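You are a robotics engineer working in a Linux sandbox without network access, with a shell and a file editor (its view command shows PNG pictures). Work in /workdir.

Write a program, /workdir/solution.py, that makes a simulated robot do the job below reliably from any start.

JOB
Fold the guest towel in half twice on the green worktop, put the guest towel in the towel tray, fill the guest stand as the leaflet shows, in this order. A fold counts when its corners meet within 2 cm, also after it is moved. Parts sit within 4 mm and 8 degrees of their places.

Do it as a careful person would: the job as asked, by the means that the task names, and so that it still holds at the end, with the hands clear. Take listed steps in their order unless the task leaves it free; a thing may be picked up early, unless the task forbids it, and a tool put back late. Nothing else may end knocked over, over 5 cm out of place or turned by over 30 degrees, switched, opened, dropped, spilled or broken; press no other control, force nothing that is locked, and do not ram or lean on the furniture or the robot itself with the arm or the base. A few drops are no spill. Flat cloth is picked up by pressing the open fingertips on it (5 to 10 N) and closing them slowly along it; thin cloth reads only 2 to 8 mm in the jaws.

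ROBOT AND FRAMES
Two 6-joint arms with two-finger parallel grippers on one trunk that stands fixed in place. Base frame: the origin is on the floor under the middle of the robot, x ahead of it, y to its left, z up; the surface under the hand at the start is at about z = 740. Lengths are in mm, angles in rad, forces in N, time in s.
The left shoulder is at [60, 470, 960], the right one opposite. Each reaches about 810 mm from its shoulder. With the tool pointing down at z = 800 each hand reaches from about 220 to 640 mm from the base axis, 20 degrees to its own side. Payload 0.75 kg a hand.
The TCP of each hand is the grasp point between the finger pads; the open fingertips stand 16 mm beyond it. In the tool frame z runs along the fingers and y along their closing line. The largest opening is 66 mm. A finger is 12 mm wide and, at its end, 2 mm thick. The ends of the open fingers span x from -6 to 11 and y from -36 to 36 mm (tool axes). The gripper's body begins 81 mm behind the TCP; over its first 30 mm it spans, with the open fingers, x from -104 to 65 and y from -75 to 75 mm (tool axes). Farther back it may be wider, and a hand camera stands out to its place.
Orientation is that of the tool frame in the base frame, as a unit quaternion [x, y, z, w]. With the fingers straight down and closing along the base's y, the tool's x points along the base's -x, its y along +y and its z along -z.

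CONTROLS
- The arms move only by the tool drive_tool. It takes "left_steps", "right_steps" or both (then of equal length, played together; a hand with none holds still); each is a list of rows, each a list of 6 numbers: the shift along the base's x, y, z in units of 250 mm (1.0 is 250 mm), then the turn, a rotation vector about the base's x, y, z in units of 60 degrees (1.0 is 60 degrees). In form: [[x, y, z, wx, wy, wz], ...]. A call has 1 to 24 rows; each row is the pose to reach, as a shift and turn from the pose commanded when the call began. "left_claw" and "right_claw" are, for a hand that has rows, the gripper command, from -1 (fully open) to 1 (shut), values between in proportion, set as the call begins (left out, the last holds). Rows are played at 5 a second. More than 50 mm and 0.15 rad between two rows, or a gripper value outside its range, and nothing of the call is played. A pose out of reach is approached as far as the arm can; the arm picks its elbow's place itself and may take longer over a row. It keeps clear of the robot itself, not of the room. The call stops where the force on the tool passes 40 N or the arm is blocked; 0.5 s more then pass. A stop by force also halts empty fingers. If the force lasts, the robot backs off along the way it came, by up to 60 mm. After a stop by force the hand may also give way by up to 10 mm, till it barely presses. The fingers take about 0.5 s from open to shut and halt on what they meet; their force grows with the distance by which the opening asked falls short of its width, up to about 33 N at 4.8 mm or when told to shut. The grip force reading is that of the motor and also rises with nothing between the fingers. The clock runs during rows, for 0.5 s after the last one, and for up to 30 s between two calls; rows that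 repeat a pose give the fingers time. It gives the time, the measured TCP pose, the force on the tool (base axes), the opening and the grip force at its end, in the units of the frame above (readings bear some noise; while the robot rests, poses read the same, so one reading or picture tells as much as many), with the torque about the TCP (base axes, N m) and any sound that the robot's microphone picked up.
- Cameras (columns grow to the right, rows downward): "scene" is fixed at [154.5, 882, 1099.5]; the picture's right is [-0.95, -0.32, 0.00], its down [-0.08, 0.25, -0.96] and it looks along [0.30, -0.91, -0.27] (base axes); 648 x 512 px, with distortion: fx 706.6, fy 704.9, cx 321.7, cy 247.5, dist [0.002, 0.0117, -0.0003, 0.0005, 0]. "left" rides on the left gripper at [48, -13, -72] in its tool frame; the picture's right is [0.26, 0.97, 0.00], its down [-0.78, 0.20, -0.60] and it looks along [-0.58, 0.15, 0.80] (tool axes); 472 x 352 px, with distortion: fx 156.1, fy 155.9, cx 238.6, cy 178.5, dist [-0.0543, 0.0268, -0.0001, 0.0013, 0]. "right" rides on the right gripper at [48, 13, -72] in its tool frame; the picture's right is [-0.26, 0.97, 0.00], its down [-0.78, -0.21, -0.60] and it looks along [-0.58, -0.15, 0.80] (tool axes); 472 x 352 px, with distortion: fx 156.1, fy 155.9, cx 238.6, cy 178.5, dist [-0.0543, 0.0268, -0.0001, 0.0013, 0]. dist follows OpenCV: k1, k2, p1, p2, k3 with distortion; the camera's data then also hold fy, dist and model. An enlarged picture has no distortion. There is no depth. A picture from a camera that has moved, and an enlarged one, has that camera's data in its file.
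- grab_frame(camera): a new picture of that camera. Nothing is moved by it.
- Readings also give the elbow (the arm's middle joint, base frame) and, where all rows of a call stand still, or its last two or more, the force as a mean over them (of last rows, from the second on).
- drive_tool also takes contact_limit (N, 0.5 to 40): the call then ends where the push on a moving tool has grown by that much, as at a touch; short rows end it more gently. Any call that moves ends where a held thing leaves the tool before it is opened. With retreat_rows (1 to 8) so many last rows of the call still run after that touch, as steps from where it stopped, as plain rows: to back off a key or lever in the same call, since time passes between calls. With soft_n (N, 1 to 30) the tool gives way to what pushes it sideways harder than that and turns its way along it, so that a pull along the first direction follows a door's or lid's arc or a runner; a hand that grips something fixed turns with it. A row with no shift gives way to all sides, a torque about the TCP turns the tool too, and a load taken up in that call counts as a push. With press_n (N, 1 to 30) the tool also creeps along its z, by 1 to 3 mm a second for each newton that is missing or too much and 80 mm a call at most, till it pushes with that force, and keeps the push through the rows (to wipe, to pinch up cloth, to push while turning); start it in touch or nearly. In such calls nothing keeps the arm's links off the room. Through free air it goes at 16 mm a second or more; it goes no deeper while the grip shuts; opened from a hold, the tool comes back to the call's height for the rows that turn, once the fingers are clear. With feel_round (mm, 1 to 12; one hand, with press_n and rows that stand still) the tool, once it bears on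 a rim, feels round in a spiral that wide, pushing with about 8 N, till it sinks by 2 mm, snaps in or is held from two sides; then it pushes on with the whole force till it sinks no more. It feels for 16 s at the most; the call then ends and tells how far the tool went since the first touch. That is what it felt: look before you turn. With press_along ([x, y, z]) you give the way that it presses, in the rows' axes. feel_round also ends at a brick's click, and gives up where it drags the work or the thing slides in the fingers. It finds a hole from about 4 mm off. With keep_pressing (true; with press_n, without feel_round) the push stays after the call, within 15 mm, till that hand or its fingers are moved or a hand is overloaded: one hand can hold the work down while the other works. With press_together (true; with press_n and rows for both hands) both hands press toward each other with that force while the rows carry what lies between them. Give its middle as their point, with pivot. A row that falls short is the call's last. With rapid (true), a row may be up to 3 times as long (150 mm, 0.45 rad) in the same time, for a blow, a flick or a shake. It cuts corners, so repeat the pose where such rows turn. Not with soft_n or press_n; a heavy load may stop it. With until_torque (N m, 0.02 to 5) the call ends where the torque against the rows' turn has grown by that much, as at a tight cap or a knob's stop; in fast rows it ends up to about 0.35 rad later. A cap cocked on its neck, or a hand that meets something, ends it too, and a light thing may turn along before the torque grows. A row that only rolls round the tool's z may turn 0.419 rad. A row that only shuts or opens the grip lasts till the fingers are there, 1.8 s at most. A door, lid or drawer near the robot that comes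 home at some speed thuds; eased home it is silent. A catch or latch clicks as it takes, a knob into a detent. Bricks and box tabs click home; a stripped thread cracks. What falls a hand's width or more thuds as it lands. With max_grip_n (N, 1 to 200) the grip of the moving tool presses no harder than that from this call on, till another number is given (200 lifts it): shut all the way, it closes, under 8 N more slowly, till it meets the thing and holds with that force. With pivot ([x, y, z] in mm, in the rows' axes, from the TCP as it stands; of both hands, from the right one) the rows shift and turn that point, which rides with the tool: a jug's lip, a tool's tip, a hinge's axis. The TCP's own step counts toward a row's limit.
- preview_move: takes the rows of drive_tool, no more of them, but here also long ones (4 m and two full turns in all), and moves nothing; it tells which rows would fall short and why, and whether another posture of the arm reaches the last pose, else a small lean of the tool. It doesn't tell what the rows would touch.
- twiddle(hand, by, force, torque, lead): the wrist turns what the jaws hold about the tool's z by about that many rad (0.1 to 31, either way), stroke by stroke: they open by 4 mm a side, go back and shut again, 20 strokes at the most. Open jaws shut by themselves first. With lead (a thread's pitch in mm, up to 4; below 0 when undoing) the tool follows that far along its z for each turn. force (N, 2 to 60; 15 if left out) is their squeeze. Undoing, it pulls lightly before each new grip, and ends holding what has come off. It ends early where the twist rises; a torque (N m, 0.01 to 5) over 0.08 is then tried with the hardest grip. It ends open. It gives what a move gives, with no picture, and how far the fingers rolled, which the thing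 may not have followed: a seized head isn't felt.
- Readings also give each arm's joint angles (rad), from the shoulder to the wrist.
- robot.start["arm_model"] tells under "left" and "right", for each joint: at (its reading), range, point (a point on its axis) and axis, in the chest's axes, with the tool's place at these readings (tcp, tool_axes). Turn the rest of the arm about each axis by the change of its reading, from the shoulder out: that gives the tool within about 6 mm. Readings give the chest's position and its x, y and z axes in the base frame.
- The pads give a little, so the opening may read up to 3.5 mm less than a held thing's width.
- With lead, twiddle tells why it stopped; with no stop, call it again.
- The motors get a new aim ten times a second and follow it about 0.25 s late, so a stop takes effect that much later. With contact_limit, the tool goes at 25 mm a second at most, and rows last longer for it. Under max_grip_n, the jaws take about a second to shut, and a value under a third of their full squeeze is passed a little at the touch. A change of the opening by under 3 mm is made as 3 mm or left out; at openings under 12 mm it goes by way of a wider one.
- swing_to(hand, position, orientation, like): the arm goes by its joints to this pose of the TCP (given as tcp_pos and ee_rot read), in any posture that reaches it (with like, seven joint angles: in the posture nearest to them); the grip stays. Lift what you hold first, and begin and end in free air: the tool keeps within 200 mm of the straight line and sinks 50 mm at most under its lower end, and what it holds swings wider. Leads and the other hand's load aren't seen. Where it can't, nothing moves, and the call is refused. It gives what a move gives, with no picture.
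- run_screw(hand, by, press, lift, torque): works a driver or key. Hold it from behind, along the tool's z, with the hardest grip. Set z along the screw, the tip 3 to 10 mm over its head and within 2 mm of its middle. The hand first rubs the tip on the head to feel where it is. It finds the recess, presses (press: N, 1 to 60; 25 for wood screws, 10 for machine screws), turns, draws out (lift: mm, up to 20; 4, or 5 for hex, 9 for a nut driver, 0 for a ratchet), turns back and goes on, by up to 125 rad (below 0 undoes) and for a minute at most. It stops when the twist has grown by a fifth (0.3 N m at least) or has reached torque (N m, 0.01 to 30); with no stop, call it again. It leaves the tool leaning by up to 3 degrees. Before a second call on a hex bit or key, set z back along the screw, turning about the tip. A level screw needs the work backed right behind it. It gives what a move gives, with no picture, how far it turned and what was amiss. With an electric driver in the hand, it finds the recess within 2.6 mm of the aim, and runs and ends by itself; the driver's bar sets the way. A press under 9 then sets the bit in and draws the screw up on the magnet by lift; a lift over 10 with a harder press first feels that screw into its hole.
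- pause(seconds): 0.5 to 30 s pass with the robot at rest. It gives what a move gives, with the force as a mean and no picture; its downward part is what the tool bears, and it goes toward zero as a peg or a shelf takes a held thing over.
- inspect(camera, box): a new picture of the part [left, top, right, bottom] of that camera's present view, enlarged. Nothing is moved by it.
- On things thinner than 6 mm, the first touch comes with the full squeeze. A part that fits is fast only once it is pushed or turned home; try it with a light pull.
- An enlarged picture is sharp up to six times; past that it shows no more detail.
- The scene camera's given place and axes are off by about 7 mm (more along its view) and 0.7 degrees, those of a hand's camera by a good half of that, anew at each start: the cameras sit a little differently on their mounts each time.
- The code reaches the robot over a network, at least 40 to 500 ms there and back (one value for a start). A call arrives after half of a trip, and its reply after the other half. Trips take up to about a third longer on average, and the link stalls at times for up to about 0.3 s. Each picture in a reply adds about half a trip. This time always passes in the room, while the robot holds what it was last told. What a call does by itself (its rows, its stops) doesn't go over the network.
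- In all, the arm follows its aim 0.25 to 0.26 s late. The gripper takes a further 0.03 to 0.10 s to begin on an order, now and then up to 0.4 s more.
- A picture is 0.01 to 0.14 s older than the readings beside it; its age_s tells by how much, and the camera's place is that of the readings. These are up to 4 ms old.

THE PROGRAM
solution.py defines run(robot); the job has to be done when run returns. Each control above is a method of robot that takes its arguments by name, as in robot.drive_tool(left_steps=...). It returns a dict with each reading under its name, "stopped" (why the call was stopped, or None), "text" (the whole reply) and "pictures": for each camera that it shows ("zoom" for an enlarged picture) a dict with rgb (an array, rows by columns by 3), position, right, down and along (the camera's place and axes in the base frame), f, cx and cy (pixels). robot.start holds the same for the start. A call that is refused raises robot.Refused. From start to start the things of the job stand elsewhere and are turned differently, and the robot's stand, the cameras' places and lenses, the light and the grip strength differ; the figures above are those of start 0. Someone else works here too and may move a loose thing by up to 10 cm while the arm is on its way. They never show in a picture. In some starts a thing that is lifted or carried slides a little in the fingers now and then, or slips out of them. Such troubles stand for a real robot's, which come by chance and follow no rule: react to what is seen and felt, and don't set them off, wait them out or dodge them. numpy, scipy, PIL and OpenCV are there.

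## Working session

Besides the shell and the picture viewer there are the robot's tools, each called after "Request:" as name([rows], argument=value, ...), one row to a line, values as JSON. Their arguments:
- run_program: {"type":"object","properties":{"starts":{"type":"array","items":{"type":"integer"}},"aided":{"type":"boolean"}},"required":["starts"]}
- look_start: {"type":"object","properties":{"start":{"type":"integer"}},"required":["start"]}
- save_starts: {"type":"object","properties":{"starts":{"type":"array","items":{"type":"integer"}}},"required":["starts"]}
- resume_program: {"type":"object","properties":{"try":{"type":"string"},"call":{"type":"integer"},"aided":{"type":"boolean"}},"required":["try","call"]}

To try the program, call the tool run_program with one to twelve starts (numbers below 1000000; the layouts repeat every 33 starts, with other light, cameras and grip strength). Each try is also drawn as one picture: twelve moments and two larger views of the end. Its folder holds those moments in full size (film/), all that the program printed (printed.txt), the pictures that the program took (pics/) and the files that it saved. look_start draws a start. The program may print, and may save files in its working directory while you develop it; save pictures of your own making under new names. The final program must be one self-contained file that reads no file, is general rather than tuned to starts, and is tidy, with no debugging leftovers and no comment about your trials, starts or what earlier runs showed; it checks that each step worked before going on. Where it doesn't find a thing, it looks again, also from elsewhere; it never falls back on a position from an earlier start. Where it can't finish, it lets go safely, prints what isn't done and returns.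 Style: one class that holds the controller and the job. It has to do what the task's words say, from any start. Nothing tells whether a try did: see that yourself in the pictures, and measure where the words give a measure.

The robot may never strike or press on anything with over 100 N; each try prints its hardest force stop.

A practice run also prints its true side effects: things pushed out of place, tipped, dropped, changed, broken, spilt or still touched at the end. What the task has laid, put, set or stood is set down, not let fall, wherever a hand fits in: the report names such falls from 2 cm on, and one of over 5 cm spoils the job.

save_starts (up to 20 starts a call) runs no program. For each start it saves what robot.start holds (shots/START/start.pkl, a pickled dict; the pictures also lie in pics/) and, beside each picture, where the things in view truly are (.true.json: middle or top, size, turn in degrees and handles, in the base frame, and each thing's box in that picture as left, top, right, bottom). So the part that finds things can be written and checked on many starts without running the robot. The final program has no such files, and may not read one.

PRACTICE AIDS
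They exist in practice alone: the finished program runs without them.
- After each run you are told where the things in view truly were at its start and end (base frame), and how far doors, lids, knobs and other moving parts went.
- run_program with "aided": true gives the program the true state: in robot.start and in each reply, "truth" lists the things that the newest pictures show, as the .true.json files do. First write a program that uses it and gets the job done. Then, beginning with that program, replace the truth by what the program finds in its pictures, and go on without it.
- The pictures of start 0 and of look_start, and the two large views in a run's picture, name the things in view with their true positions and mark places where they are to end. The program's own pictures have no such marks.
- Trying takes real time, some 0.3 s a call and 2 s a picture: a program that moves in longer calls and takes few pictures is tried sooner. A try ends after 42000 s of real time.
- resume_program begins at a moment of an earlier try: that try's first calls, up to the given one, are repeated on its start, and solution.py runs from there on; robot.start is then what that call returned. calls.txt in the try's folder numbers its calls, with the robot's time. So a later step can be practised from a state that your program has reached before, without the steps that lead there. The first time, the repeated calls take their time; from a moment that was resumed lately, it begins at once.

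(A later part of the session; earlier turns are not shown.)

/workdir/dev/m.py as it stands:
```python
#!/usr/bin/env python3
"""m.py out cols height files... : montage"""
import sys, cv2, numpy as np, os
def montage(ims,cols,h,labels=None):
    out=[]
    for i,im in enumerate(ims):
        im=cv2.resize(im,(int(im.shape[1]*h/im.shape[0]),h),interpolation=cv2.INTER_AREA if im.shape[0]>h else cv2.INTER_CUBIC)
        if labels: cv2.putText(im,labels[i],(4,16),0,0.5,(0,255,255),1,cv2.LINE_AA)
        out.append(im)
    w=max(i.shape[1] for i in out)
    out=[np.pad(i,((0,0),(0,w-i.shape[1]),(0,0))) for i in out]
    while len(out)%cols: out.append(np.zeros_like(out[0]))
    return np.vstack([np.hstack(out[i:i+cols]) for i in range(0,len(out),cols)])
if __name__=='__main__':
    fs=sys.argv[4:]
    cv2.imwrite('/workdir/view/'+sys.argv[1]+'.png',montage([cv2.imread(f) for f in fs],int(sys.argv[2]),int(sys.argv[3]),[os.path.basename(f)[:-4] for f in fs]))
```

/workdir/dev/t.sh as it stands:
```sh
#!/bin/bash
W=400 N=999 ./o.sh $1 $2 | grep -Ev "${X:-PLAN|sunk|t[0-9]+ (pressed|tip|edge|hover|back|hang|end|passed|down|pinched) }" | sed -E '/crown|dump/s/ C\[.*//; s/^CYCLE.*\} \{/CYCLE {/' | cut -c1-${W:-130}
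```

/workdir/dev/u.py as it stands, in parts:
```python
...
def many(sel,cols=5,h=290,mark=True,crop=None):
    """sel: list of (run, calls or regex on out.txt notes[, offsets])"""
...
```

```bash
cd /workdir; cat src/20_vision.py
```

```text
    # ------------------------------------------------------------------ pictures

    def picture(self, camera, box=None):
        if box is None:
            return self.develop(camera, self.call("grab_frame", camera=camera)["pictures"][camera])
        return self.develop(camera, self.call("inspect", camera=camera, box=[int(v) for v in box])["pictures"]["zoom"])

    def develop(self, camera, picture):
        """A picture without distortion, its colours named, with what places its camera."""
        focal = np.array([picture["f"], picture.get("fy", picture["f"])])
        view = Bag(camera=camera, focal=focal, centre=np.array([picture["cx"], picture["cy"]]), jitter=np.zeros(6),
                   told_pos=np.array(picture["position"], float), seen=set(),
                   told_rot=turn(rotvec(np.array([picture[axis] for axis in ("right", "down", "along")]))))
        rgb = picture["rgb"].astype(np.float32)
        if "dist" in picture:
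            matrix = np.array([[focal[0], 0, view.centre[0]], [0, focal[1], view.centre[1]], [0, 0, 1]])
            rgb = cv2.undistort(rgb, matrix, np.array(picture["dist"], float))
        light = np.log(cv2.GaussianBlur(rgb, (0, 0), 0.8) + 3)
        tone = np.dstack([light[..., 0] - light[..., 1], light[..., 2] - light[..., 1], light.mean(2)])
        green = self.worktop_green(view, tone)
        view.tone = tone - green
        view.labels = self.name_colours(view.tone)
        red, mid, blue = np.exp(light - np.r_[green[0], 0, green[1]] - green[2]).astype(np.float32).transpose(2, 0, 1)
        view.mix = np.dstack([red - mid, blue - mid, (red + mid + blue) / 3])
        view.lever = np.zeros((6, len(self.estimate)))
        if camera in HANDS:
            view.joints = self.joints(camera)
            view.pivot, view.tool, jac = self.chain(camera, view.joints)
            view.told_pos += view.tool @ self.arms[camera].mount
            view.lever[:, CAMERA_SLOTS[camera]] = self.error_model(view.tool, jac)
        else:
            view.pivot = view.told_pos
            view.lever[:, CAMERA_SLOTS[camera]] = np.eye(6)
        return self.aim(view)

    def aim(self, view, estimate=None):
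        error = view.lever @ (self.estimate if estimate is None else estimate) + view.jitter
        spin = turn(error[3:])
        view.rot, view.pos = view.told_rot @ spin.T, view.pivot + error[:3] + spin @ (view.told_pos - view.pivot)
        return view

    def worktop_green(self, view, tone):
        """The worktop's tone in this picture. At first it is the commonest one in front of the robot."""
        if view.camera not in self.green:
            told = Bag(pos=view.told_pos, rot=view.told_rot, focal=view.focal, centre=view.centre)
            grid = np.stack(np.meshgrid(np.arange(300, 620, 12.0), np.arange(-400, 400, 12.0), TABLE), -1)[:, :, 0]
            tones = sample(tone, project(told, grid)).reshape(-1, 3)
            tones = tones[tones[:, 2] > 3.9]
            self.green[view.camera] = tones[(length(tones[:, None, :2] - tones[:, :2]) < 0.04).sum(1).argmax()]
        tones, green = tone[::3, ::3].reshape(-1, 3), self.green[view.camera]
        for reach in (0.7, 0.5, 0.5):
            alike = (np.abs(tones - green) < (0.05, 0.05, reach)).all(1)
            if alike.mean() > 0.04:
                green = np.median(tones[alike], 0)
        return green

    @staticmethod
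    def name_colours(tone):
        hue = tone[..., :2]
        gaps = []
        for first, last in np.array(list(COLOURS.values()), np.float32):
            along = np.clip((hue - first) @ (last - first) / ((last - first) ** 2).sum(), 0, 1)
            gaps.append(((hue - first - along[..., None] * (last - first)) ** 2).sum(-1))
        labels = np.argmin(gaps, 0).astype(np.uint8)
        limit = np.select([labels == LABEL["pale"], labels == LABEL["green"]], [-0.42, -0.95], -1.5)
        dark = tone[..., 2] < limit
        labels[dark] = LABEL["dark"]
        patches, _ = ndimage.label(cv2.morphologyEx(dark.astype(np.uint8), cv2.MORPH_OPEN, np.ones((4, 4))))
        rim = np.unique(np.r_[patches[1], patches[-2], patches[:, 1], patches[:, -2]])
        labels[grow(np.isin(patches, rim[rim > 0]), 1.5)] = LABEL["hidden"]
        return labels

    @staticmethod
    def from_above(view, z=TABLE):
        """The picture's colour labels on the map, as if all lay at height z."""
        ground = np.c_[view.rot[:, :2] * CELL, view.rot @ (at(MAP_CORNER, z) - view.pos)]
        seen = np.indices(MAP_SHAPE).transpose(1, 2, 0) @ ground[:, :2].T + ground[:, 2]
        pixels = seen[..., :2] / np.maximum(seen[..., 2:], 1e-3) * view.focal + view.centre
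        return sample(view.labels, np.clip(pixels, -9, 9000), outside=LABEL["hidden"])

    def find_mount(self, hand, sightings):
        """Where the hand's camera really sits, from the fingertips' corners at several openings."""
        rays, offsets = [], []
        for view, opening in sightings:
            rot, pos = view.told_rot @ view.tool, (view.told_pos - view.pivot) @ view.tool
            told = Bag(rot=rot, pos=pos, focal=view.focal, centre=view.centre)
            rows, columns = np.nonzero(grow(view.labels == LABEL["hidden"], 3) & (view.tone[..., 2] < -0.75))
            pixels = np.c_[columns, rows]
            for side in (-1, 1):
                corner = np.array([6.0, side * (opening / 2 + 0.3), TIP])
                outward = np.array([-0.6 * side, -0.8])
                near = pixels[length(pixels - project(told, corner)) < 0.11 * view.focal[0]]
                if len(near):
                    pixel = near[np.argmax(near @ outward)] + 0.5 * outward
                    ray = unit(np.r_[(pixel - view.centre) / view.focal, 1.0] @ rot)
                    rays.append(np.eye(3) - np.outer(ray, ray))
                    offsets.append(rays[-1] @ (corner - pos))
        shift, trust = np.zeros(3), np.ones(len(rays))
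        for scale in (4, 2, 1, 0.7, 0.7):
            shift = np.linalg.solve(np.tensordot(trust, rays, 1) + 0.003 * np.eye(3), trust @ offsets)
            trust = 1 / (1 + (length(rays @ shift - offsets) / scale) ** 2) ** 2
        self.arms[hand].mount += shift
        for view, _ in sightings:
            view.told_pos += view.tool @ shift
        return trust.sum() > 0.55 * 2 * len(sightings)

    # ------------------------------------------------------------------ finding things

    def place_of(self, thing, estimate=None):
        x, y, yaw = (self.estimate if estimate is None else estimate)[thing.slots]
        return np.array([x, y, thing.base]), turn(UP * yaw)

    def assume(self, thing, place, doubt):
        self.estimate[thing.slots] = *place.pos[:2], place.yaw
        self.spread[thing.slots], self.spread[:, thing.slots] = 0, 0
        self.spread[thing.slots, thing.slots] = np.square([doubt, doubt, doubt / 40])
        thing.base, thing.known = place.pos[2], True

    def reseat(self):
        """Takes the parts in the stand to be where the stand has them."""
        for thing in self.things.values():
            if thing.seated:
                self.assume(thing, self.seat_of(thing), 1.5)

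    def shows(self, view, thing):
        """Whether the picture has the thing's colours where it is thought to be."""
        pos, rot = self.place_of(thing)
        labels = view.labels[paint(view.labels.shape, [project(view, pos + piece @ rot.T) for piece in thing.pieces])]
        own, alike = (np.isin(labels, [LABEL[name] for name in names]).sum()
                      for names in (thing.colours, thing.colours + thing.trim + thing.blends + thing.load))
        return min(own / 0.2, alike / 0.65) >= (labels != LABEL["hidden"]).sum() - 20

    def match(self, view, above, thing, guess, yaws):
        """Slides the thing's outline over the map near a guess. Returns its best score and place."""
        def worth(*values):
            table = np.full(len(LABEL), values[0], np.float32)
            for names, value in zip((thing.trim + thing.blends + thing.load, thing.colours, ["green"], ["hidden"]), values[1:]):
                table[[LABEL[name] for name in names]] = value
            return table

        best = (-1.0, None)
        for yaw in yaws:
            shadows = [to_cells(on_level(view, project(view, at(guess, thing.base) + piece @ turn(UP * yaw).T), TABLE))
                       for piece in thing.pieces]
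            low = np.vstack(shadows).min(0).astype(int) - 6
            size = np.vstack(shadows).max(0).astype(int) + 7 - low
            if size.max() > 260:
                break
            inside = paint(size, [(shadow - low)[:, ::-1] for shadow in shadows])
            around = grow(inside, 5) & ~grow(inside, 1)
            slack = 8 + size.max() // 5
            window = sample(above, (np.indices(size + 2 * slack).T + low - slack)[..., ::-1], outside=LABEL["hidden"]).T
            scores = sum(cv2.matchTemplate(table[window], (mask * share / mask.sum()).astype(np.float32), cv2.TM_CCORR)
                         for table, mask, share in ((worth(-0.3, 0.5, 1, -1, 0), inside, 0.65),
                                                    (worth(0, -0.1, -1, 1, 0), around, 0.35)))
            cell = np.array(np.unravel_index(scores.argmax(), scores.shape))
            if scores.max() > best[0]:
                shrink = 1 - (thing.base + thing.pieces[-1][-1, 2] / 2 - TABLE) / (view.pos[2] - TABLE)
                best = (scores.max(), np.r_[guess[:2] + (cell - slack) * CELL * shrink, yaw])
        return best

    def spot(self, view, above, thing):
        """The best match of a thing among the patches of its colour."""
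        mask = np.isin(above, [LABEL[name] for name in thing.colours]).astype(np.uint8)
        mask = cv2.morphologyEx(mask, cv2.MORPH_OPEN, np.ones((3, 3)))
        count, _, stats, middles = cv2.connectedComponentsWithStats(mask)
        points = np.vstack(thing.pieces)
        width, depth, height = np.ptp(points, axis=0)
        best = (-1.0, None)
        for area, middle in zip(stats[1:, 4] * CELL ** 2, from_cells(middles[1:, ::-1])):
            rise = (thing.base + height / 2 - TABLE) / (view.pos[2] - TABLE)
            slope = length(middle - view.pos[:2]) / (view.pos[2] - TABLE)
            expected = (width * depth + width * height * slope) / (1 - rise) ** 2
            if rise > 0.7 or slope > 3.5 or not 0.15 < area / expected < 2.5:
                continue
            guess = middle + (view.pos[:2] - middle) * rise
            found = self.match(view, above, thing, guess, np.arange(-np.pi, 0, 0.2) if thing.turns else [0.0])
            if found[0] > 0.3:
                yaws = found[1][2] + np.arange(-0.12, 0.13, 0.04) if thing.turns else [0.0]
                best = max(best, self.match(view, above, thing, found[1], yaws), key=lambda pair: pair[0])
        return best

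    def edges(self, view, thing, pos, rot, reach, cover, lenience=0.0):
        """Searches across the thing's outline for its edges in the picture.

        Returns the outline's points in the thing's frame, their normals in the picture, the pixels of their
        edges, which of them are rims of pockets, and the share of the visible outline that was found.
        """
        pieces = thing.pieces
        if thing.seated and thing.seat[0] == "stand":
            pieces = [np.c_[piece[:, :2], np.maximum(piece[:, 2], STAND_TOP - POCKET_FLOOR)] for piece in pieces]
        hulls = [project(view, pos + piece @ rot.T) for piece in pieces]
        points, normals, pocket = [], [], []
        for i, piece in enumerate(pieces + thing.pockets):
            pixels = project(view, pos + piece @ rot.T)
            order = cv2.convexHull(pixels.astype(np.float32), returnPoints=False)[:, 0]
            order = np.r_[order, order[0]]
            sides = np.diff(pixels[order], axis=0)
            way = np.r_[0, np.cumsum(length(sides) + 1e-9)]
            stops = np.linspace(0, way[-1], int(np.clip(way[-1] / 3, 12, 40 if i else 90)), endpoint=False)
            local = np.stack([np.interp(stops, way, column) for column in piece[order].T], 1)
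            outward = unit(sides[np.searchsorted(way, stops, "right") - 1] @ [[0, -1], [1, 0]])
            if i < len(hulls) > 1:
                beside = project(view, pos + local @ rot.T) + outward
                clear = ~sample(paint(view.labels.shape, hulls[:i] + hulls[i + 1:]).astype(np.uint8), beside[None])[0]\
                    .astype(bool)
                local, outward = local[clear], outward[clear]
            points.append(local), normals.append(outward), pocket.append(np.full(len(local), i >= len(hulls)))
        points, normals, pocket = np.vstack(points), np.vstack(normals), np.concatenate(pocket)
        pixels = project(view, pos + points @ rot.T)
        steps = np.arange(-reach - 3, reach + 3.1, 0.5)
        lines = pixels[:, None] + steps[:, None] * normals[:, None]
        mix, labels = sample(view.mix, lines, True), sample(view.labels, lines, outside=LABEL["hidden"])
        blocked = labels == LABEL["hidden"]
        if cover is not None:
            blocked |= sample(cover.astype(np.uint8), lines) > 0
        own = np.isin(labels, [LABEL[name] for name in thing.colours + thing.trim])
        alike = own | np.isin(labels, [LABEL[name] for name in thing.blends])
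        change = (mix[:, 8:-4] - mix[:, 4:-8]) / (mix[..., 2].mean(1) + 0.05)[:, None, None]
        strength = np.where(pocket[:, None], 0.6 * change[..., 2], length(change * [1, 1, 0.35]))
        free = ~(blocked[:, :-12] | blocked[:, 6:-6] | blocked[:, 12:])
        peaks = (strength == ndimage.maximum_filter1d(strength, 3, axis=1)) & alike[:, 1:-11] & free
        peaks[:, [0, -1]] = False
        worth = strength * peaks * np.where(own[:, 11:-1] == pocket[:, None], 1, lenience)
        best = (worth * (1 - 0.5 * (steps[6:-6] / reach) ** 2)).argmax(1).clip(1, len(steps) - 14)
        before, peak, after = (strength[np.arange(len(best)), best + k] for k in (-1, 0, 1))
        found = worth[np.arange(len(best)), best] > 0.045
        offset = steps[6:-6][best] + 0.25 * (after - before) / np.maximum(2 * peak - before - after, 1e-6)
        return Bag(points=points[found], normals=normals[found], pocket=pocket[found],
                   pixels=(pixels + offset[:, None] * normals)[found],
                   share=found.sum() / max(free[:, len(steps) // 2 - 6].sum(), 1))

    @staticmethod
    def edge_misses(view, edges, pos, rot):
        """How far the edges lie outside the outline in mm, and how that falls as its points shift."""
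        points = pos + edges.points @ rot.T
        seen = (points - view.pos) @ view.rot.T
        scale = np.maximum(seen[:, 2], 5.0) / view.focal[0]
        misses = ((edges.pixels - project(view, points)) * edges.normals).sum(1) * scale
        slopes = np.c_[edges.normals, -(edges.normals * seen[:, :2]).sum(1) / np.maximum(seen[:, 2], 5.0)] @ view.rot
        return points, misses, slopes, np.hypot(0.35 * scale, 0.25)

    def study(self, view, search=()):
        """Fits the things' outlines in a picture, and so corrects their places and the camera's."""
        self.reseat()
        above = self.from_above(self.aim(view))
        size = len(self.estimate)
        prior = np.r_[self.estimate, np.zeros(6)]
        spread = np.zeros((size + 6, size + 6))
        spread[:size, :size] = self.spread
        spread[size:, size:] = np.diag(np.square([.3, .3, .3, .001, .001, .001])) * (view.camera in HANDS or 0.01)
        if view.camera in HANDS:
            arm, joints = self.arms[view.camera], CAMERA_SLOTS[view.camera][:6]
            if arm.looked_from is not None:
                spread[joints, joints] += 0.003 ** 2 * min(length(view.joints - arm.looked_from), 1.5)
            arm.looked_from = view.joints
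        spotted = self.spot_all(view, above, search)
        for name, place in spotted.items():
            thing = self.things[name]
            if not thing.known:
                prior[thing.slots] = place
                spread[thing.slots], spread[:, thing.slots] = 0, 0
                spread[thing.slots, thing.slots] = 50 ** 2, 50 ** 2, 0.3 ** 2
            elif thing.turns:
                place[2] = prior[thing.slots[2]] + wrap(place[2] - prior[thing.slots[2]], np.pi)
        things = [thing for thing in self.things.values() if thing.name in spotted or thing.known]
        state, jumps = prior.copy(), {name: 20.0 for name in spotted}
        for stage, reach in enumerate((3.5, 3.0, 2.0, 1.5)):
            places = {thing.name: self.place_of(thing, state) for thing in things}
            if stage == 0:
                places.update({name: (at(p, self.things[name].base), turn(UP * p[2])) for name, p in spotted.items()})
            found = self.all_edges(view, [t for t in things if stage > 1 or t.name in spotted], places, reach)
            for k in range(6 if stage == 0 else 3):
                state, after = self.adjust(view, found, state, prior, spread, jumps, 0 if stage + k < 4 else 1)
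        self.estimate, self.spread = state[:size], after[:size, :size]
        for name, edges in found.items():
            if edges.fit > 0.5:
                self.things[name].known = True
                view.seen.add(name)
        view.fitted = found
        return view

    def spot_all(self, view, above, names):
        spotted = {}
        busy = [held.thing.name for held in self.held.values()]
        matches = {name: self.spot(view, above, self.things[name]) for name in names
                   if name not in busy and not self.things[name].seated}
        for name, (score, place) in sorted(matches.items(), key=lambda item: -item[1][0]):
            thing = self.things[name]
            near = place is not None and length(place[:2] - self.estimate[thing.slots[:2]]) < (130 if thing.load else 45)
            needed = 0.5 if near else 0.75 if thing.known else 0.66
            if score > needed and all(length(place[:2] - other[:2]) > 22 for other in spotted.values()):
                spotted[name] = place
        return spotted

    def all_edges(self, view, things, places, reach):
        shadows = {name: [project(view, pos + piece @ rot.T) for piece in self.things[name].pieces]
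                   for name, (pos, rot) in places.items() if (pos - view.pos) @ view.rot[2] > 60}
        found = {}
        for thing in things:
            if thing.name in shadows:
                pos, rot = places[thing.name]
                cover = paint(view.labels.shape, [shadow for name in shadows for shadow in shadows[name]
                                                  if name not in (thing.name, "stand", "tray")])
                pixel = view.focal[0] / length(pos - view.pos)
                edges = self.edges(view, thing, pos, rot, np.ceil(reach * np.clip(1.6 * pixel, 1, 3)), cover)
                if len(edges.points) >= 8 and edges.share > 0.4:
                    found[thing.name] = edges
        return found

    def adjust(self, view, found, state, prior, spread, jumps, strict):
        """One Gauss-Newton step. A thing that disagrees with the rest is taken to have been moved."""
        size = len(self.estimate)
        spread, lever = spread.copy(), np.c_[view.lever, np.eye(6)]
        information, pull = np.zeros_like(spread), np.zeros(size + 6)
        for name, edges in found.items():
            thing = self.things[name]
            pos, rot = self.place_of(thing, state)
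            points, misses, slopes, noise = self.edge_misses(view, edges, pos, rot)
            rows = -np.c_[slopes, np.cross(points - view.pivot - lever[:3] @ state, slopes)] @ lever
            rows[:, thing.slots] = np.c_[slopes[:, :2], np.cross(points - pos, slopes)[:, 2] * thing.turns]
            swell = np.c_[edges.pocket, ~edges.pocket] * noise[:, None]
            weights = min(1.0, (60 if thing.pockets else 14) / len(misses)) / noise ** 2
            if strict:
                close = 1 / (1 + ((misses - np.median(misses)) / noise / 2) ** 2) ** 2
                edges.fit, edges.misses = edges.share * (close > 0.25).mean(), misses
                weights = weights * close
            weights = np.diag(weights) - (weights[:, None] * swell) @ np.linalg.solve(
                swell.T @ (weights[:, None] * swell) + np.eye(2) / 2, swell.T * weights)
            information += rows.T @ weights @ rows
            pull += rows.T @ weights @ (misses + rows @ (state - prior))
            spread[thing.slots, thing.slots] += jumps.setdefault(name, 2.0) ** 2 * np.array([1, 1, 4e-4])
        gain = np.linalg.inv(np.eye(size + 6) + information @ spread)
        force = gain @ pull
        for name in found:
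            jumps[name] = max(0.3 * jumps[name] ** 2 * length(force[self.things[name].slots] * [1, 1, 0.02]), 0.05)
        state = prior + spread @ force
        view.jitter = state[size:]
        self.aim(view, state[:size])
        after = spread @ gain
        return state, (after + after.T) / 2

    @staticmethod
    def held_pose(held, slip):
        """The part's pose in the tool frame, once it has slipped forward, sideways and up, and turned on the pads."""
        rot = turn([0, held.tilt + slip[3], 0]) @ np.diag([-1.0, 1.0, -1.0]) @ turn(UP * held.yaw)
        pinch = held.pinch + turn([0, held.tilt, 0]) @ (slip[:3] * [-1, 1, -1])
        return pinch - held.thing.pinch[0] * rot[:, 2], rot

    def fit_held(self, view, held):
        """Finds how the part sits between the fingers, and hides it in the picture."""
        inner = Bag(**{**vars(view), "pos": (view.told_pos - view.pivot) @ view.tool, "rot": view.told_rot @ view.tool})
        fingers = hand_shape(self.width(view.camera))[:FINGER_POINTS].reshape(2, -1, 3)
        cover = paint(view.labels.shape, [project(inner, finger[finger[:, 2] > -40]) for finger in fingers])
        if held.thing.colours == ["dark"]:
            inner.labels = np.where(view.labels == LABEL["hidden"], LABEL["dark"], view.labels).astype(np.uint8)
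        doubt, axes = np.array([0.8, 0.5, 2, 0.015, 0.25]), turn([0, held.tilt, 0]) * [-1, 1, -1]
        fits = []
        for slide, swing in box_points((0, -7, 7), (0, -0.2, 0.2, -0.45, 0.45), 0)[:, :2]:
            slip = held.slip + [0, 0, slide, swing, 0]
            for reach in (7, 4, 2):
                edges = self.edges(inner, held.thing, *self.held_pose(held, slip), reach, cover, 0.6)
                for scale in (reach, reach / 2):
                    pos, rot = self.held_pose(held, slip)
                    points, misses, slopes, noise = self.edge_misses(inner, edges, pos, rot)
                    swings = np.cross(points - pos - held.thing.pinch[0] * rot[:, 2], slopes)[:, 1]
                    rows, misses = np.c_[slopes @ axes, swings, np.ones(len(misses))], misses - slip[4]
                    close = 1 / (1 + (misses / noise / scale) ** 2) ** 2
                    weighted = rows.T * close / noise ** 2 * min(1, 20 / max(len(misses), 1))
                    firmness = 1 / (doubt ** 2 + 0.25 * slip ** 2)
                    slip = slip + np.linalg.solve(weighted @ rows + np.diag(firmness), weighted @ misses - slip * firmness)
            jump = length((slip - held.slip)[:4] * [1, 1, 1, 40])
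            fits.append((edges.share * np.sqrt(close).sum() / max(len(close), 12) - 0.005 * jump, slip, edges))
        score, slip, edges = max(fits, key=lambda fit: fit[0])
        held.debug = (slip, len(edges.points), edges.share, score, edges.pixels, inner, cover)
        if score > (0.58 if held.thing.glossy else 0.25):
            held.slip = slip
            held.pos, held.rot = self.held_pose(held, slip)
        outline = [project(inner, held.pos + piece @ held.rot.T) for piece in held.thing.pieces]
        view.labels[grow(paint(view.labels.shape, outline), 2)] = LABEL["hidden"]

    def look(self, hand, search=()):
        view = self.picture(hand)
        if hand in self.held:
            self.fit_held(view, self.held[hand])
        return self.study(view, search)
```

```bash
cd /workdir/dev; cat h.py u.py fs.py sl.py tt.sh; ls
```

```text
"""dev harness: logging proxy, replay and truth helpers"""
import pickle, time, glob, os, numpy as np, cv2, traceback
np.set_printoptions(suppress=True,precision=1,linewidth=220)
def strip(r):
    r=dict(r); r['pictures']={c:dict({k:v for k,v in p.items() if k!='rgb'},png=cv2.imencode('.png',p['rgb'])[1]) for c,p in r.get('pictures',{}).items()}
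    return r
def unstrip(r):
    r=dict(r); r['pictures']={c:(dict(p,rgb=cv2.imdecode(p['png'],1)) if 'png' in p else p) for c,p in r.get('pictures',{}).items()}
    return r
class EndOfLog(BaseException): pass
def rundir(n):
    a,_,b=str(n).partition('_')
    return glob.glob(f'/workdir/runs/{int(a):03d}_start{b or chr(42)}')[0]
class Proxy:
    def __init__(s,robot,replay=None,upto=None):
        s.live=robot; s.log=[]; s.old=[]; s.t0=time.time(); s.state=None
        s.Refused=robot.Refused if robot is not None else RuntimeError
        if replay:
            st,log=pickle.load(open(rundir(replay)+'/log.pkl','rb')); s.start=unstrip(st); s.old=log[:upto]
        else: s.start=robot.start
        s.last=s.state=s.start; s.truths={}; s.note(s.start)
    def note(s,r):
        for t in r.get('truth',[]): s.truths.setdefault(t['name'],{}).update(t)
    def __getattr__(s,name):
        def f(**k):
            n=len(s.log)
            if n<len(s.old):
                if s.old[n][0]!=name: print('REPLAY DIVERGED at',n+1,s.old[n][0],name); raise EndOfLog
                r=unstrip(s.old[n][2]); k=s.old[n][1]
            elif s.live is None: raise EndOfLog
            else: r=getattr(s.live,name)(**k)
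            if 'clock' in r: s.state=r
            s.last=r; s.note(r)
            s.log.append((name,k,strip(r),None,{a:b for a,b in s.state.items() if a not in('pictures','truth','text')}))
            if 'out of reach' in r.get('text','') and s.__dict__.setdefault('shorts',0)<6: s.shorts+=1; print('  SHORT',n+1,[t[:1]+t[t.index('(row'):].replace('(1 is at the shoulder)','')[:80] for t in r['text'].split('\n') if 'out of reach' in t and '(row' in t])
            if r.get('stopped'): print('  STOP',n+1,r['stopped'][11:75])
            return r
        return f
    def save(s): pickle.dump((strip(s.start),s.log),open('log.pkl','wb'))
    def tag(s): return '[%d t%.0f r%.0f]'%(len(s.log),s.state['clock'],time.time()-s.t0)
    def corners(s): return np.array(s.truths['guest towel']['own_corners'])
    def tw(s,tag=''):
        t=s.truths['guest towel']; print(s.tag(),tag,'towel',np.array(t['own_corners']).astype(int).tolist(),t['lies_open'],{k:v for k,v in t.items() if k not in('own_corners','lies_open','name','corners','centre','top_z','box')} or '')
        return s.corners()
    def szoom(s,P,r=250):
        p=s.start['pictures']['scene']; q=np.array([p['right'],p['down'],p['along']])@(np.array(P)-p['position']); u=q[:2]/q[2]*p['f']+[p['cx'],p['cy']]; w=r*p['f']/q[2]
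        b=np.clip([u[0]-w*1.26,u[1]-w,u[0]+w*1.26,u[1]+w],0,[648,512,648,512])
        return s.inspect(camera='scene',box=[int(v) for v in b])
def harness(robot,fn,replay=None,upto=None):
    import sys,io
    x=Proxy(robot,replay,upto); out=sys.stdout; sys.stdout=open('out.txt','w',buffering=1)
    try: fn(x)
    except Exception: traceback.print_exc(file=sys.stdout)
    finally:
        print(x.tag(),'end'); sys.stdout=out; x.save()

NAME={'stand':'guest stand','tray':'towel tray','soap':'wrapped guest soap','tumbler':'guest tumbler'}
def frame(j):
    """function mapping true positions into the program's frame"""
    A=[];B=[]
    for n,t in j.things.items():
        tt=j.robot.truths.get(NAME.get(n,n))
        if t.known and tt: A.append(j.estimate[t.slots[:2]]); B.append(tt.get('centre',tt.get('top'))[:2])
    A=np.array(A);B=np.array(B); k=np.linalg.norm(A-B-np.median(A-B,0),axis=1)<10; A=A[k];B=B[k]
    a=A-A.mean(0); b=B-B.mean(0); th=np.arctan2((b[:,0]*a[:,1]-b[:,1]*a[:,0]).sum(),(a*b).sum())
    R=cv2.Rodrigues(np.array([0,0,th]))[0]
    return lambda P:(np.array(P,float)-np.r_[B.mean(0),0])@R.T+np.r_[A.mean(0),0]
import pickle, numpy as np, cv2, glob, json, sys
from scipy.spatial.transform import Rotation as Rot
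from m import montage
np.set_printoptions(suppress=True,precision=2,linewidth=200)
def rundir(n):
    a,_,b=str(n).partition('_')
    return glob.glob(f'/workdir/runs/{int(a):03d}_start{b or chr(42)}')[0]
from h import unstrip, rundir
np.set_printoptions(precision=2)
def loadlog(n):
    st,log=pickle.load(open(rundir(n)+'/log.pkl','rb')); return unstrip(st),[(l[0],l[1],unstrip(l[2]),l[3],l[4]) for l in log]
def pics(n):
    st,log=loadlog(n); out=[]
    for i,l in enumerate(log):
        for c,p in l[2].get('pictures',{}).items():
            out.append(dict(i=i+1,cam=l[1].get('camera',c),p=p,state=l[4],truth=l[2].get('truth')))
    return out
def truth0(s):
    T={}
    for c in ['scene','left','right']:
        for t in json.load(open(f'/workdir/shots/{s%33}/pics/000_{c}.true.json'))['things']:
            T.setdefault(t['name'],{}).update(t)
    return T
def proj(p,P,R=None,c=None):
    if R is None: R=np.array([p['right'],p['down'],p['along']]); c=p['position']
    q=(np.atleast_2d(P)-c)@R.T; z=np.maximum(q[:,2],1); x=q[:,0]/z; y=q[:,1]/z
    if 'dist' in p:
        k1,k2,p1,p2,k3=p['dist']; r=np.minimum(x*x+y*y,6); f=1+k1*r+k2*r*r+k3*r**3
        x,y=x*f+2*p1*x*y+p2*(r+2*x*x),y*f+p1*(r+2*y*y)+2*p2*x*y
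    return np.c_[p['f']*x+p['cx'],p.get('fy',p['f'])*y+p['cy']]
def circ(c,r,z,n=40):
    a=np.linspace(0,2*np.pi,n); return np.c_[c[0]+r*np.cos(a),c[1]+r*np.sin(a),np.full(n,z)]
def rect(c,sz,yaw,z,n=8):
    a=np.radians(yaw); M=np.array([[np.cos(a),np.sin(a)],[-np.sin(a),np.cos(a)]])
    k=np.array([[1,1],[1,-1],[-1,-1],[-1,1],[1,1]])*np.array(sz[:2])/2
    k=np.vstack([np.linspace(k[i],k[i+1],n) for i in range(4)])
    return np.c_[k@M+np.array(c[:2]),np.full(len(k),z)]
def wires(T):
    W=[]
    for n,t in T.items():
        if n in('guest towel','leaflet'): continue
        if n=='green worktop': W.append(rect(t['top'],t['size'],t['yaw'],740,40)); continue
        if n=='towel tray':
            W.append(rect(t.get('top',t.get('centre')),[210,270],t['yaw'],765)); continue
        if n in('guest stand','wrapped guest soap'): W.append(rect(t['centre'],t['size'],t['yaw'],t['foot_top_z'][1]))
        else: W.append(circ(t['centre'],t['size'][0]/2,t['foot_top_z'][1]))
    return W
def draw(im,p,W,col=(255,0,255),R=None,c=None,s=1):
    for w in W: cv2.polylines(im,[np.round(np.clip((proj(p,w,R,c)+.5)*s-.5,-3000,3000)*8).astype(np.int32)],False,col,1,cv2.LINE_AA,3)
    return im
def show(ims,cols,h,labels=None,name='a'):
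    cv2.imwrite(f'/workdir/view/{name}.png',montage([np.ascontiguousarray(i[...,::-1]) for i in ims],cols,h,labels))

def film(run,sel=None,cols=5,h=300,mark=True,name='a'):
    ims=[];lab=[]
    for r in ([run] if isinstance(run,(str,int)) else run):
      for k,q in enumerate(pics(r)):
        if sel is not None and not (sel(q) if callable(sel) else q['i'] in sel): continue
        im=q['p']['rgb'].copy(); t=[t for t in q['truth'] or [] if t['name']=='guest towel']
        if t and mark:
            for k,uv in enumerate(proj(q['p'],np.array(t[0]['own_corners']))):
                if np.abs(uv).max()<2000: cv2.circle(im,tuple(uv.astype(int)),3,(0,255,255),1); cv2.putText(im,str(k),tuple(uv.astype(int)+4),0,0.6,(0,255,255),2)
        ims.append(im); lab.append(f"{r}:{q['i']}")
    show(ims,cols,h,lab,name)

def many(sel,cols=5,h=290,mark=True,crop=None):
    """sel: list of (run, calls or regex on out.txt notes[, offsets])"""
    import re
    ims=[];lab=[]
    for r,s,*o in sel:
        if isinstance(s,str): s=[int(k)+d for k in re.findall(r'(\d+) t\d+ (?:%s)'%s,open(rundir(r)+'/out.txt').read()) for d in (o[0] if o else [0])]
        st,log=pickle.load(open(rundir(r)+'/log.pkl','rb'))
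        for i in s:
            rep=unstrip(log[i-1][2])
            for p in rep['pictures'].values():
                im=p['rgb'].copy(); t=[t for t in rep.get('truth') or [] if t['name']=='guest towel']
                if t and mark:
                    for k,uv in enumerate(proj(p,np.array(t[0]['own_corners']))):
                        if np.abs(uv).max()<2000: cv2.circle(im,tuple(uv.astype(int)),3,(0,255,255),1); cv2.putText(im,str(k),tuple(uv.astype(int)+4),0,0.6,(0,255,255),2)
                if crop and im.shape[1]==472: im=im[crop[1]:crop[3],crop[0]:crop[2]]
                ims.append(im); lab.append(f'{r}:{i}')
    show(ims,cols,h,lab)
import sys,re,glob,numpy as np
A=[];B=[]
for r in sys.argv[1:]:
  for f in sorted(glob.glob('/workdir/runs/%03d_*/out.txt'%int(r))):
    out=''
    for l in open(f):
        if l.startswith('CYCLE'): V=re.sub(r"[ ']",'',l[7:l.index('}')])
        m=re.search(r'(\d+) t\d+ (sheet|stowed).*way=(\S+) siz=(\S+) fil=([\d.]+).* C(\[.*)',l)
        if not m: 
            if 'CYCLE' in l: bw=float(re.search(r'way=(\S+)',l)[1])
            continue
        C=np.array(eval(m[6]),float); w=float(m[3])-bw
        if m[2]=='stowed': w-=np.pi/2
        C=C@np.array([[np.cos(w),-np.sin(w),0],[np.sin(w),np.cos(w),0],[0,0,1]])
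        if np.ptp(C[:,1])>150:
            o=[]
            for P in (C[np.argsort(-C[:,1])[:2]],C[np.argsort(C[:,1])[:2]]):
                P=P[np.argsort(P[:,2])]; o.append(P[1]-P[0])
            out+='\n%s:%s %s L%s R%s'%(f.split('/')[-2][1:].replace('start',''),m[1],m[4],*[str(x.round().astype(int).tolist()).replace(' ','') for x in o]); A.append(o)
        else:
            C=C[np.argsort(C[:,2])]; C-=C[0]; out+=' | %s:%s %s %s'%(m[2][:2],m[1],m[4],str(C[1:,:2].round().astype(int).tolist()).replace(' ','')+' z%d'%C[3,2]); B.append(C[1:]) if m[2]=='sheet' else 0
    if out: print(out.strip())
np.set_printoptions(precision=1,suppress=True)
print('fold1',np.mean(A,0).round(1).tolist(),np.std(A,0).round(1).tolist()); print('fold2',np.mean(B,0).round(1).tolist(),np.std(B,0).round(1).tolist())
from u import *
import sys,re
for r in sys.argv[1:]:
    r,a,b=r.split(':')
    m=re.search(r'mid=\[(-?[\d.]+),(-?[\d.]+),740\] way=([\d.]+)',open(rundir(r)+'/out.txt').read()); mid=np.array([float(m[1]),float(m[2]),740]); R=Rot.from_rotvec([0,0,float(m[3])]).as_matrix()
    st,log=pickle.load(open(rundir(r)+'/log.pkl','rb')); last=None
    for i,l in enumerate(log):
        t=[t for t in l[2].get('truth') or [] if t['name']=='guest towel']
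        if t and int(a)<=i+1<=int(b):
            c=((np.array(t[0]['own_corners'])-mid)@R).round().astype(int).tolist()
            if c!=last: print(r,i+1,l[0],c)
            last=c
#!/bin/bash
# one line per cycle
W=400 ./t.sh $1 $2 | python3 -c "
import sys,re
for l in sys.stdin:
    l=l.rstrip()
    if 'out.txt' in l: print('\n'+l.split('/')[0],end='')
    elif l.startswith('CYCLE'): print('\n  ',end='')
    elif m:=re.search(r'took (\d+) l([\d.]+).* r([\d.]+)',l): print('%s%s'%(m[1],'x' if min(float(m[2]),float(m[3]))<0.6 else ''),end=' ')
    elif m:=re.search(r'(\d+) t\d+ crown (.*)',l): print('cr@'+m[1],[a for a,b in eval(m[2]) if a>180 and b<5],end=' ')
    elif m:=re.search(r'(\d+) t\d+ (dump|missed)',l): print(m[2]+'@'+m[1],end=' ')
    elif m:=re.search(r'(\d+) t\d+ (sheet|stowed).*siz=(\S+) fil=([\d.]+).* C(\[.*)',l):
        import numpy as np; C=np.array(eval(m[5]))[:,:2]; d=np.linalg.norm(C[:,None]-C,axis=2)
        print(m[2][:2]+'@'+m[1],m[3],'e%d'%(d.max() if d.max()<150 else max(d[0,3],d[1,2])),end=' ')
    elif 'STOP' in l: print('STOP@'+l.split()[1]+('slip'+l[l.index('(')+1] if 'left the tool' in l else l[10:70]),end=' ')
    elif l.startswith('TROUBLE'): print('' if 'stopped in' in l else '!'+l[8:50],end=' ')
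    elif 'SHORT' in l: print('S@'+l.split()[1],end=' ')
    elif not re.search(r' (lift|over|end|close)\b',l): print('\n',l[:150],end='')
print()"
__pycache__
build.sh
c1.py
c2.py
d1.py
e.py
e1.py
e2.py
e3.py
ed.py
edges.pkl
f1.py
fr.pkl
fs.py
g1.py
g2.py
g3.py
h.py
hang.pkl
hc.py
held.pkl
hf.py
hs.py
hv.py
job.py
k2.py
k3.py
kin.py
lay.py
lib0.py
lt0.py
lt1.py
lt2.py
m.py
mont.py
mv.py
o.sh
old24.py
ov.py
p1.py
p2.py
pnp.py
ps.py
q.py
r1.py
rp.py
s1.py
sl.py
sol26.py
sol28.py
src_v1
t.sh
t1.py
t10.py
t11.py
t12.py
t13.py
t2.py
t3.py
t4.py
t5.py
t6.py
t7.py
t8.py
t9.py
tl.py
tt.sh
u.py
v1.py
v2.py
v3.py
v4.py
v5.py
var.txt
w1.py
w2.py
w3.py
```

```bash
cd /workdir/dev; python3 fs.py 37; python3 -c "
from u import *
many([(f'37_{s}','stowed',[-1]) for s in (0,1,2,3,4,5,6,10,12,18)],5,300,True,(110,40,370,300))"
```

```text
37_0:230 [201,300] L[0,-16,7] R[7,-13,6] | sh:267 [150,199] [[6,2],[9,8],[-6,5]] z30 | st:291 [208,146] [[10,3],[18,11],[4,6]] z24
37_1:247 [203,300] L[-5,-17,4] R[6,-12,7] | sh:284 [147,198] [[4,-3],[6,4],[-4,6]] z25 | st:308 [206,142] [[6,2],[11,11],[5,11]] z21
37_10:290 [202,302] L[-4,-18,10] R[10,-13,6] | sh:327 [153,199] [[14,0],[18,-2],[9,2]] z24 | st:352 [211,149] [[20,7],[24,6],[17,5]] z22
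37_12:604 [199,303] L[0,-13,1] R[6,-11,5] | sh:642 [149,197] [[1,-11],[2,-7],[-12,-4]] z21 | st:668 [208,148] [[6,4],[-43,-6],[-11,2]] z16
37_18:383 [200,305] L[1,-15,8] R[5,-9,4]
37_18:610 [202,305] L[-4,-16,5] R[3,-13,4] | sh:647 [149,197] [[4,-8],[-5,-8],[-20,-5]] z22 | st:671 [203,146] [[16,2],[12,3],[-2,3]] z21
37_2:302 [203,300] L[-1,-16,6] R[4,-11,6] | sh:341 [150,201] [[16,6],[15,-1],[11,-1]] z25 | st:364 [205,149] [[29,15],[30,7],[28,4]] z17
37_3:276 [200,302] L[-1,-17,5] R[10,-11,8] | sh:314 [154,199] [[14,0],[0,4],[-11,7]] z21 | st:336 [205,148] [[14,2],[0,4],[-14,2]] z21
37_4:291 [168,325] L[21,-12,17] R[36,-7,4]
37_4:435 [200,304] L[-1,-18,8] R[7,-12,5] | sh:472 [151,199] [[15,7],[10,2],[5,4]] z26 | st:496 [214,145] [[18,13],[17,17],[11,10]] z22
37_5:426 [202,315] L[-3,-17,5] R[2,-12,6] | sh:465 [152,199] [[15,1],[20,8],[10,9]] z29 | st:488 [205,148] [[25,1],[32,9],[26,8]] z20
37_6:567 [201,317] L[2,-19,11] R[19,-14,7] | sh:606 [150,201] [[16,5],[13,9],[3,10]] z27 | st:630 [213,146] [[15,6],[23,17],[14,14]] z21
37_7:252 [203,306] L[-3,-19,6] R[11,-11,9]
37_7:653 [199,299] L[10,-19,7] R[9,-14,4]
fold1 [[0.8, -16.6, 7.1], [9.4, -11.6, 5.8]] [[6.7, 2.1, 3.6], [8.4, 1.9, 1.5]]
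fold2 [[10.6, -0.1, 3.7], [8.7, 1.7, 12.4], [-1.4, 3.2, 25.0]] [[5.6, 5.7, 1.8], [7.7, 5.6, 1.9], [10.0, 4.9, 3.0]]
```

View /workdir/view/a.png

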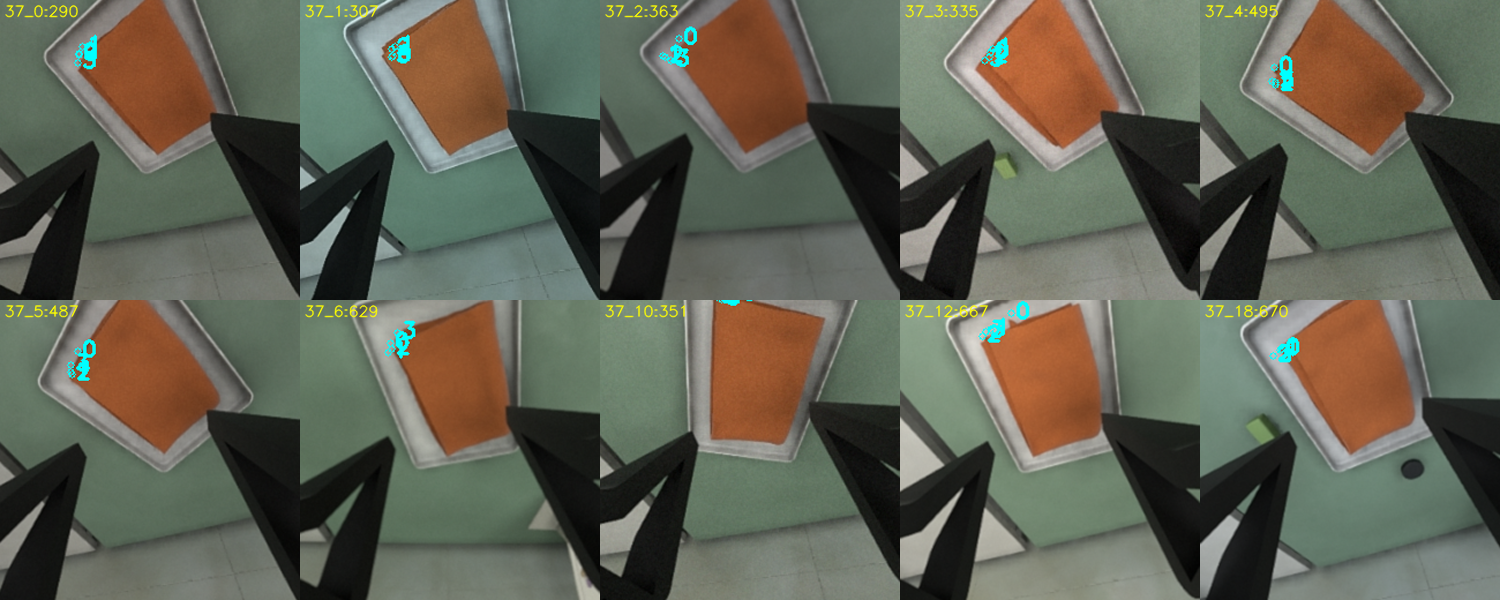

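```bash
cd /workdir/dev; for s in 0 1 2 3 4 5 6 10 12 18; do grep -B2 ' lift' ../runs/037_start$s/out.txt | tail -3 | cut -c1-130 | tr '\n' ' '; echo; done; python3 -c "
from u import *
many([(f'37_{s}',k,o) for s in (3,1,2,18) for k,o in (('lift',[-2,0]),('over',[-1,0]))],4,280,True)"
```

```text
274 t450 pressed [[0.5,-0.2,-1.3]] 278 t453 pinched  r10{0:[-56,-8,-21],1:[-38,-45,31],2:[-61,-28,-5],3:[-68,-23,-6]} 280 t458 lift  C[[83,22,261],[45,-38,215],[77,-23,247],[96,8,250]] 
291 t445 pressed [[0.9,0.7,-1.3]] 295 t448 pinched  r10{0:[-58,-5,-20],1:[-37,-50,26],2:[-51,-46,8],3:[-67,-24,-10]} 297 t453 lift  C[[86,26,253],[56,-33,209],[67,-33,223],[99,13,245]] 
348 t483 pressed [[-1.5,0.4,-3.8]] 352 t486 pinched  r8.5{0:[-35,-34,8],1:[-54,-25,-23],2:[-56,-36,-9],3:[-52,-35,8]} 354 t490 lift  C[[64,-19,234],[81,4,280],[86,-6,272],[67,-33,240]] 
320 t559 pressed [[-1.6,0.7,-1.5]] 324 t563 pinched  r11{0:[-45,-41,18],1:[-46,7,-24],2:[-59,-11,-18],3:[-57,-44,19]} 326 t568 lift  C[[75,-16,222],[80,37,263],[95,26,259],[87,-20,221]] 
479 t669 pressed [[2.2,0.5,-0.6]] 483 t673 pinched  r10{0:[-46,-36,11],1:[-58,-4,-26],2:[-61,-21,-16],3:[-67,-30,2]} 485 t677 lift  C[[69,-3,234],[68,53,273],[83,26,265],[91,16,254]] 
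472 t688 pressed [[2.0,0.2,-0.9]] 476 t692 pinched  r8.5{0:[-32,-29,7],1:[-51,4,-26],2:[-58,-15,-18],3:[-46,-33,-0]} 478 t695 lift  C[[39,-8,231],[60,42,265],[67,2,256],[51,-14,245]] 
613 t854 pressed [[2.3,0.6,0.4]] 617 t858 pinched  r10{0:[-51,-37,18],1:[-59,-23,3],2:[-56,-1,-11],3:[-28,-37,31]} 619 t861 lift  C[[67,-20,221],[100,21,239],[87,39,257],[50,-16,217]] 
334 t479 pressed [[0.8,-0.6,2.2]] 338 t483 pinched  r12{0:[-39,-33,22],1:[-59,-10,-18],2:[-62,-32,-3],3:[-55,-37,12]} 340 t487 lift  C[[68,-9,227],[80,28,268],[90,2,256],[81,-12,240]] 
651 t903 pressed [[0.2,1.7,0.6]] 655 t907 pinched  r8.8{0:[-48,-33,19],1:[-49,-3,-26],2:[-65,-24,-13],3:[-51,-41,15]} 657 t910 lift  C[[67,-15,223],[70,29,273],[85,2,262],[64,-19,227]] 
654 t1061 pressed [[0.7,-0.1,0.3]] 658 t1065 pinched  r8.8{0:[-54,-35,33],1:[-44,5,-21],2:[-59,-19,-12],3:[-57,-37,16]} 660 t1069 lift  C[[30,-26,205],[55,34,259],[69,10,253],[54,-19,234]] 
```

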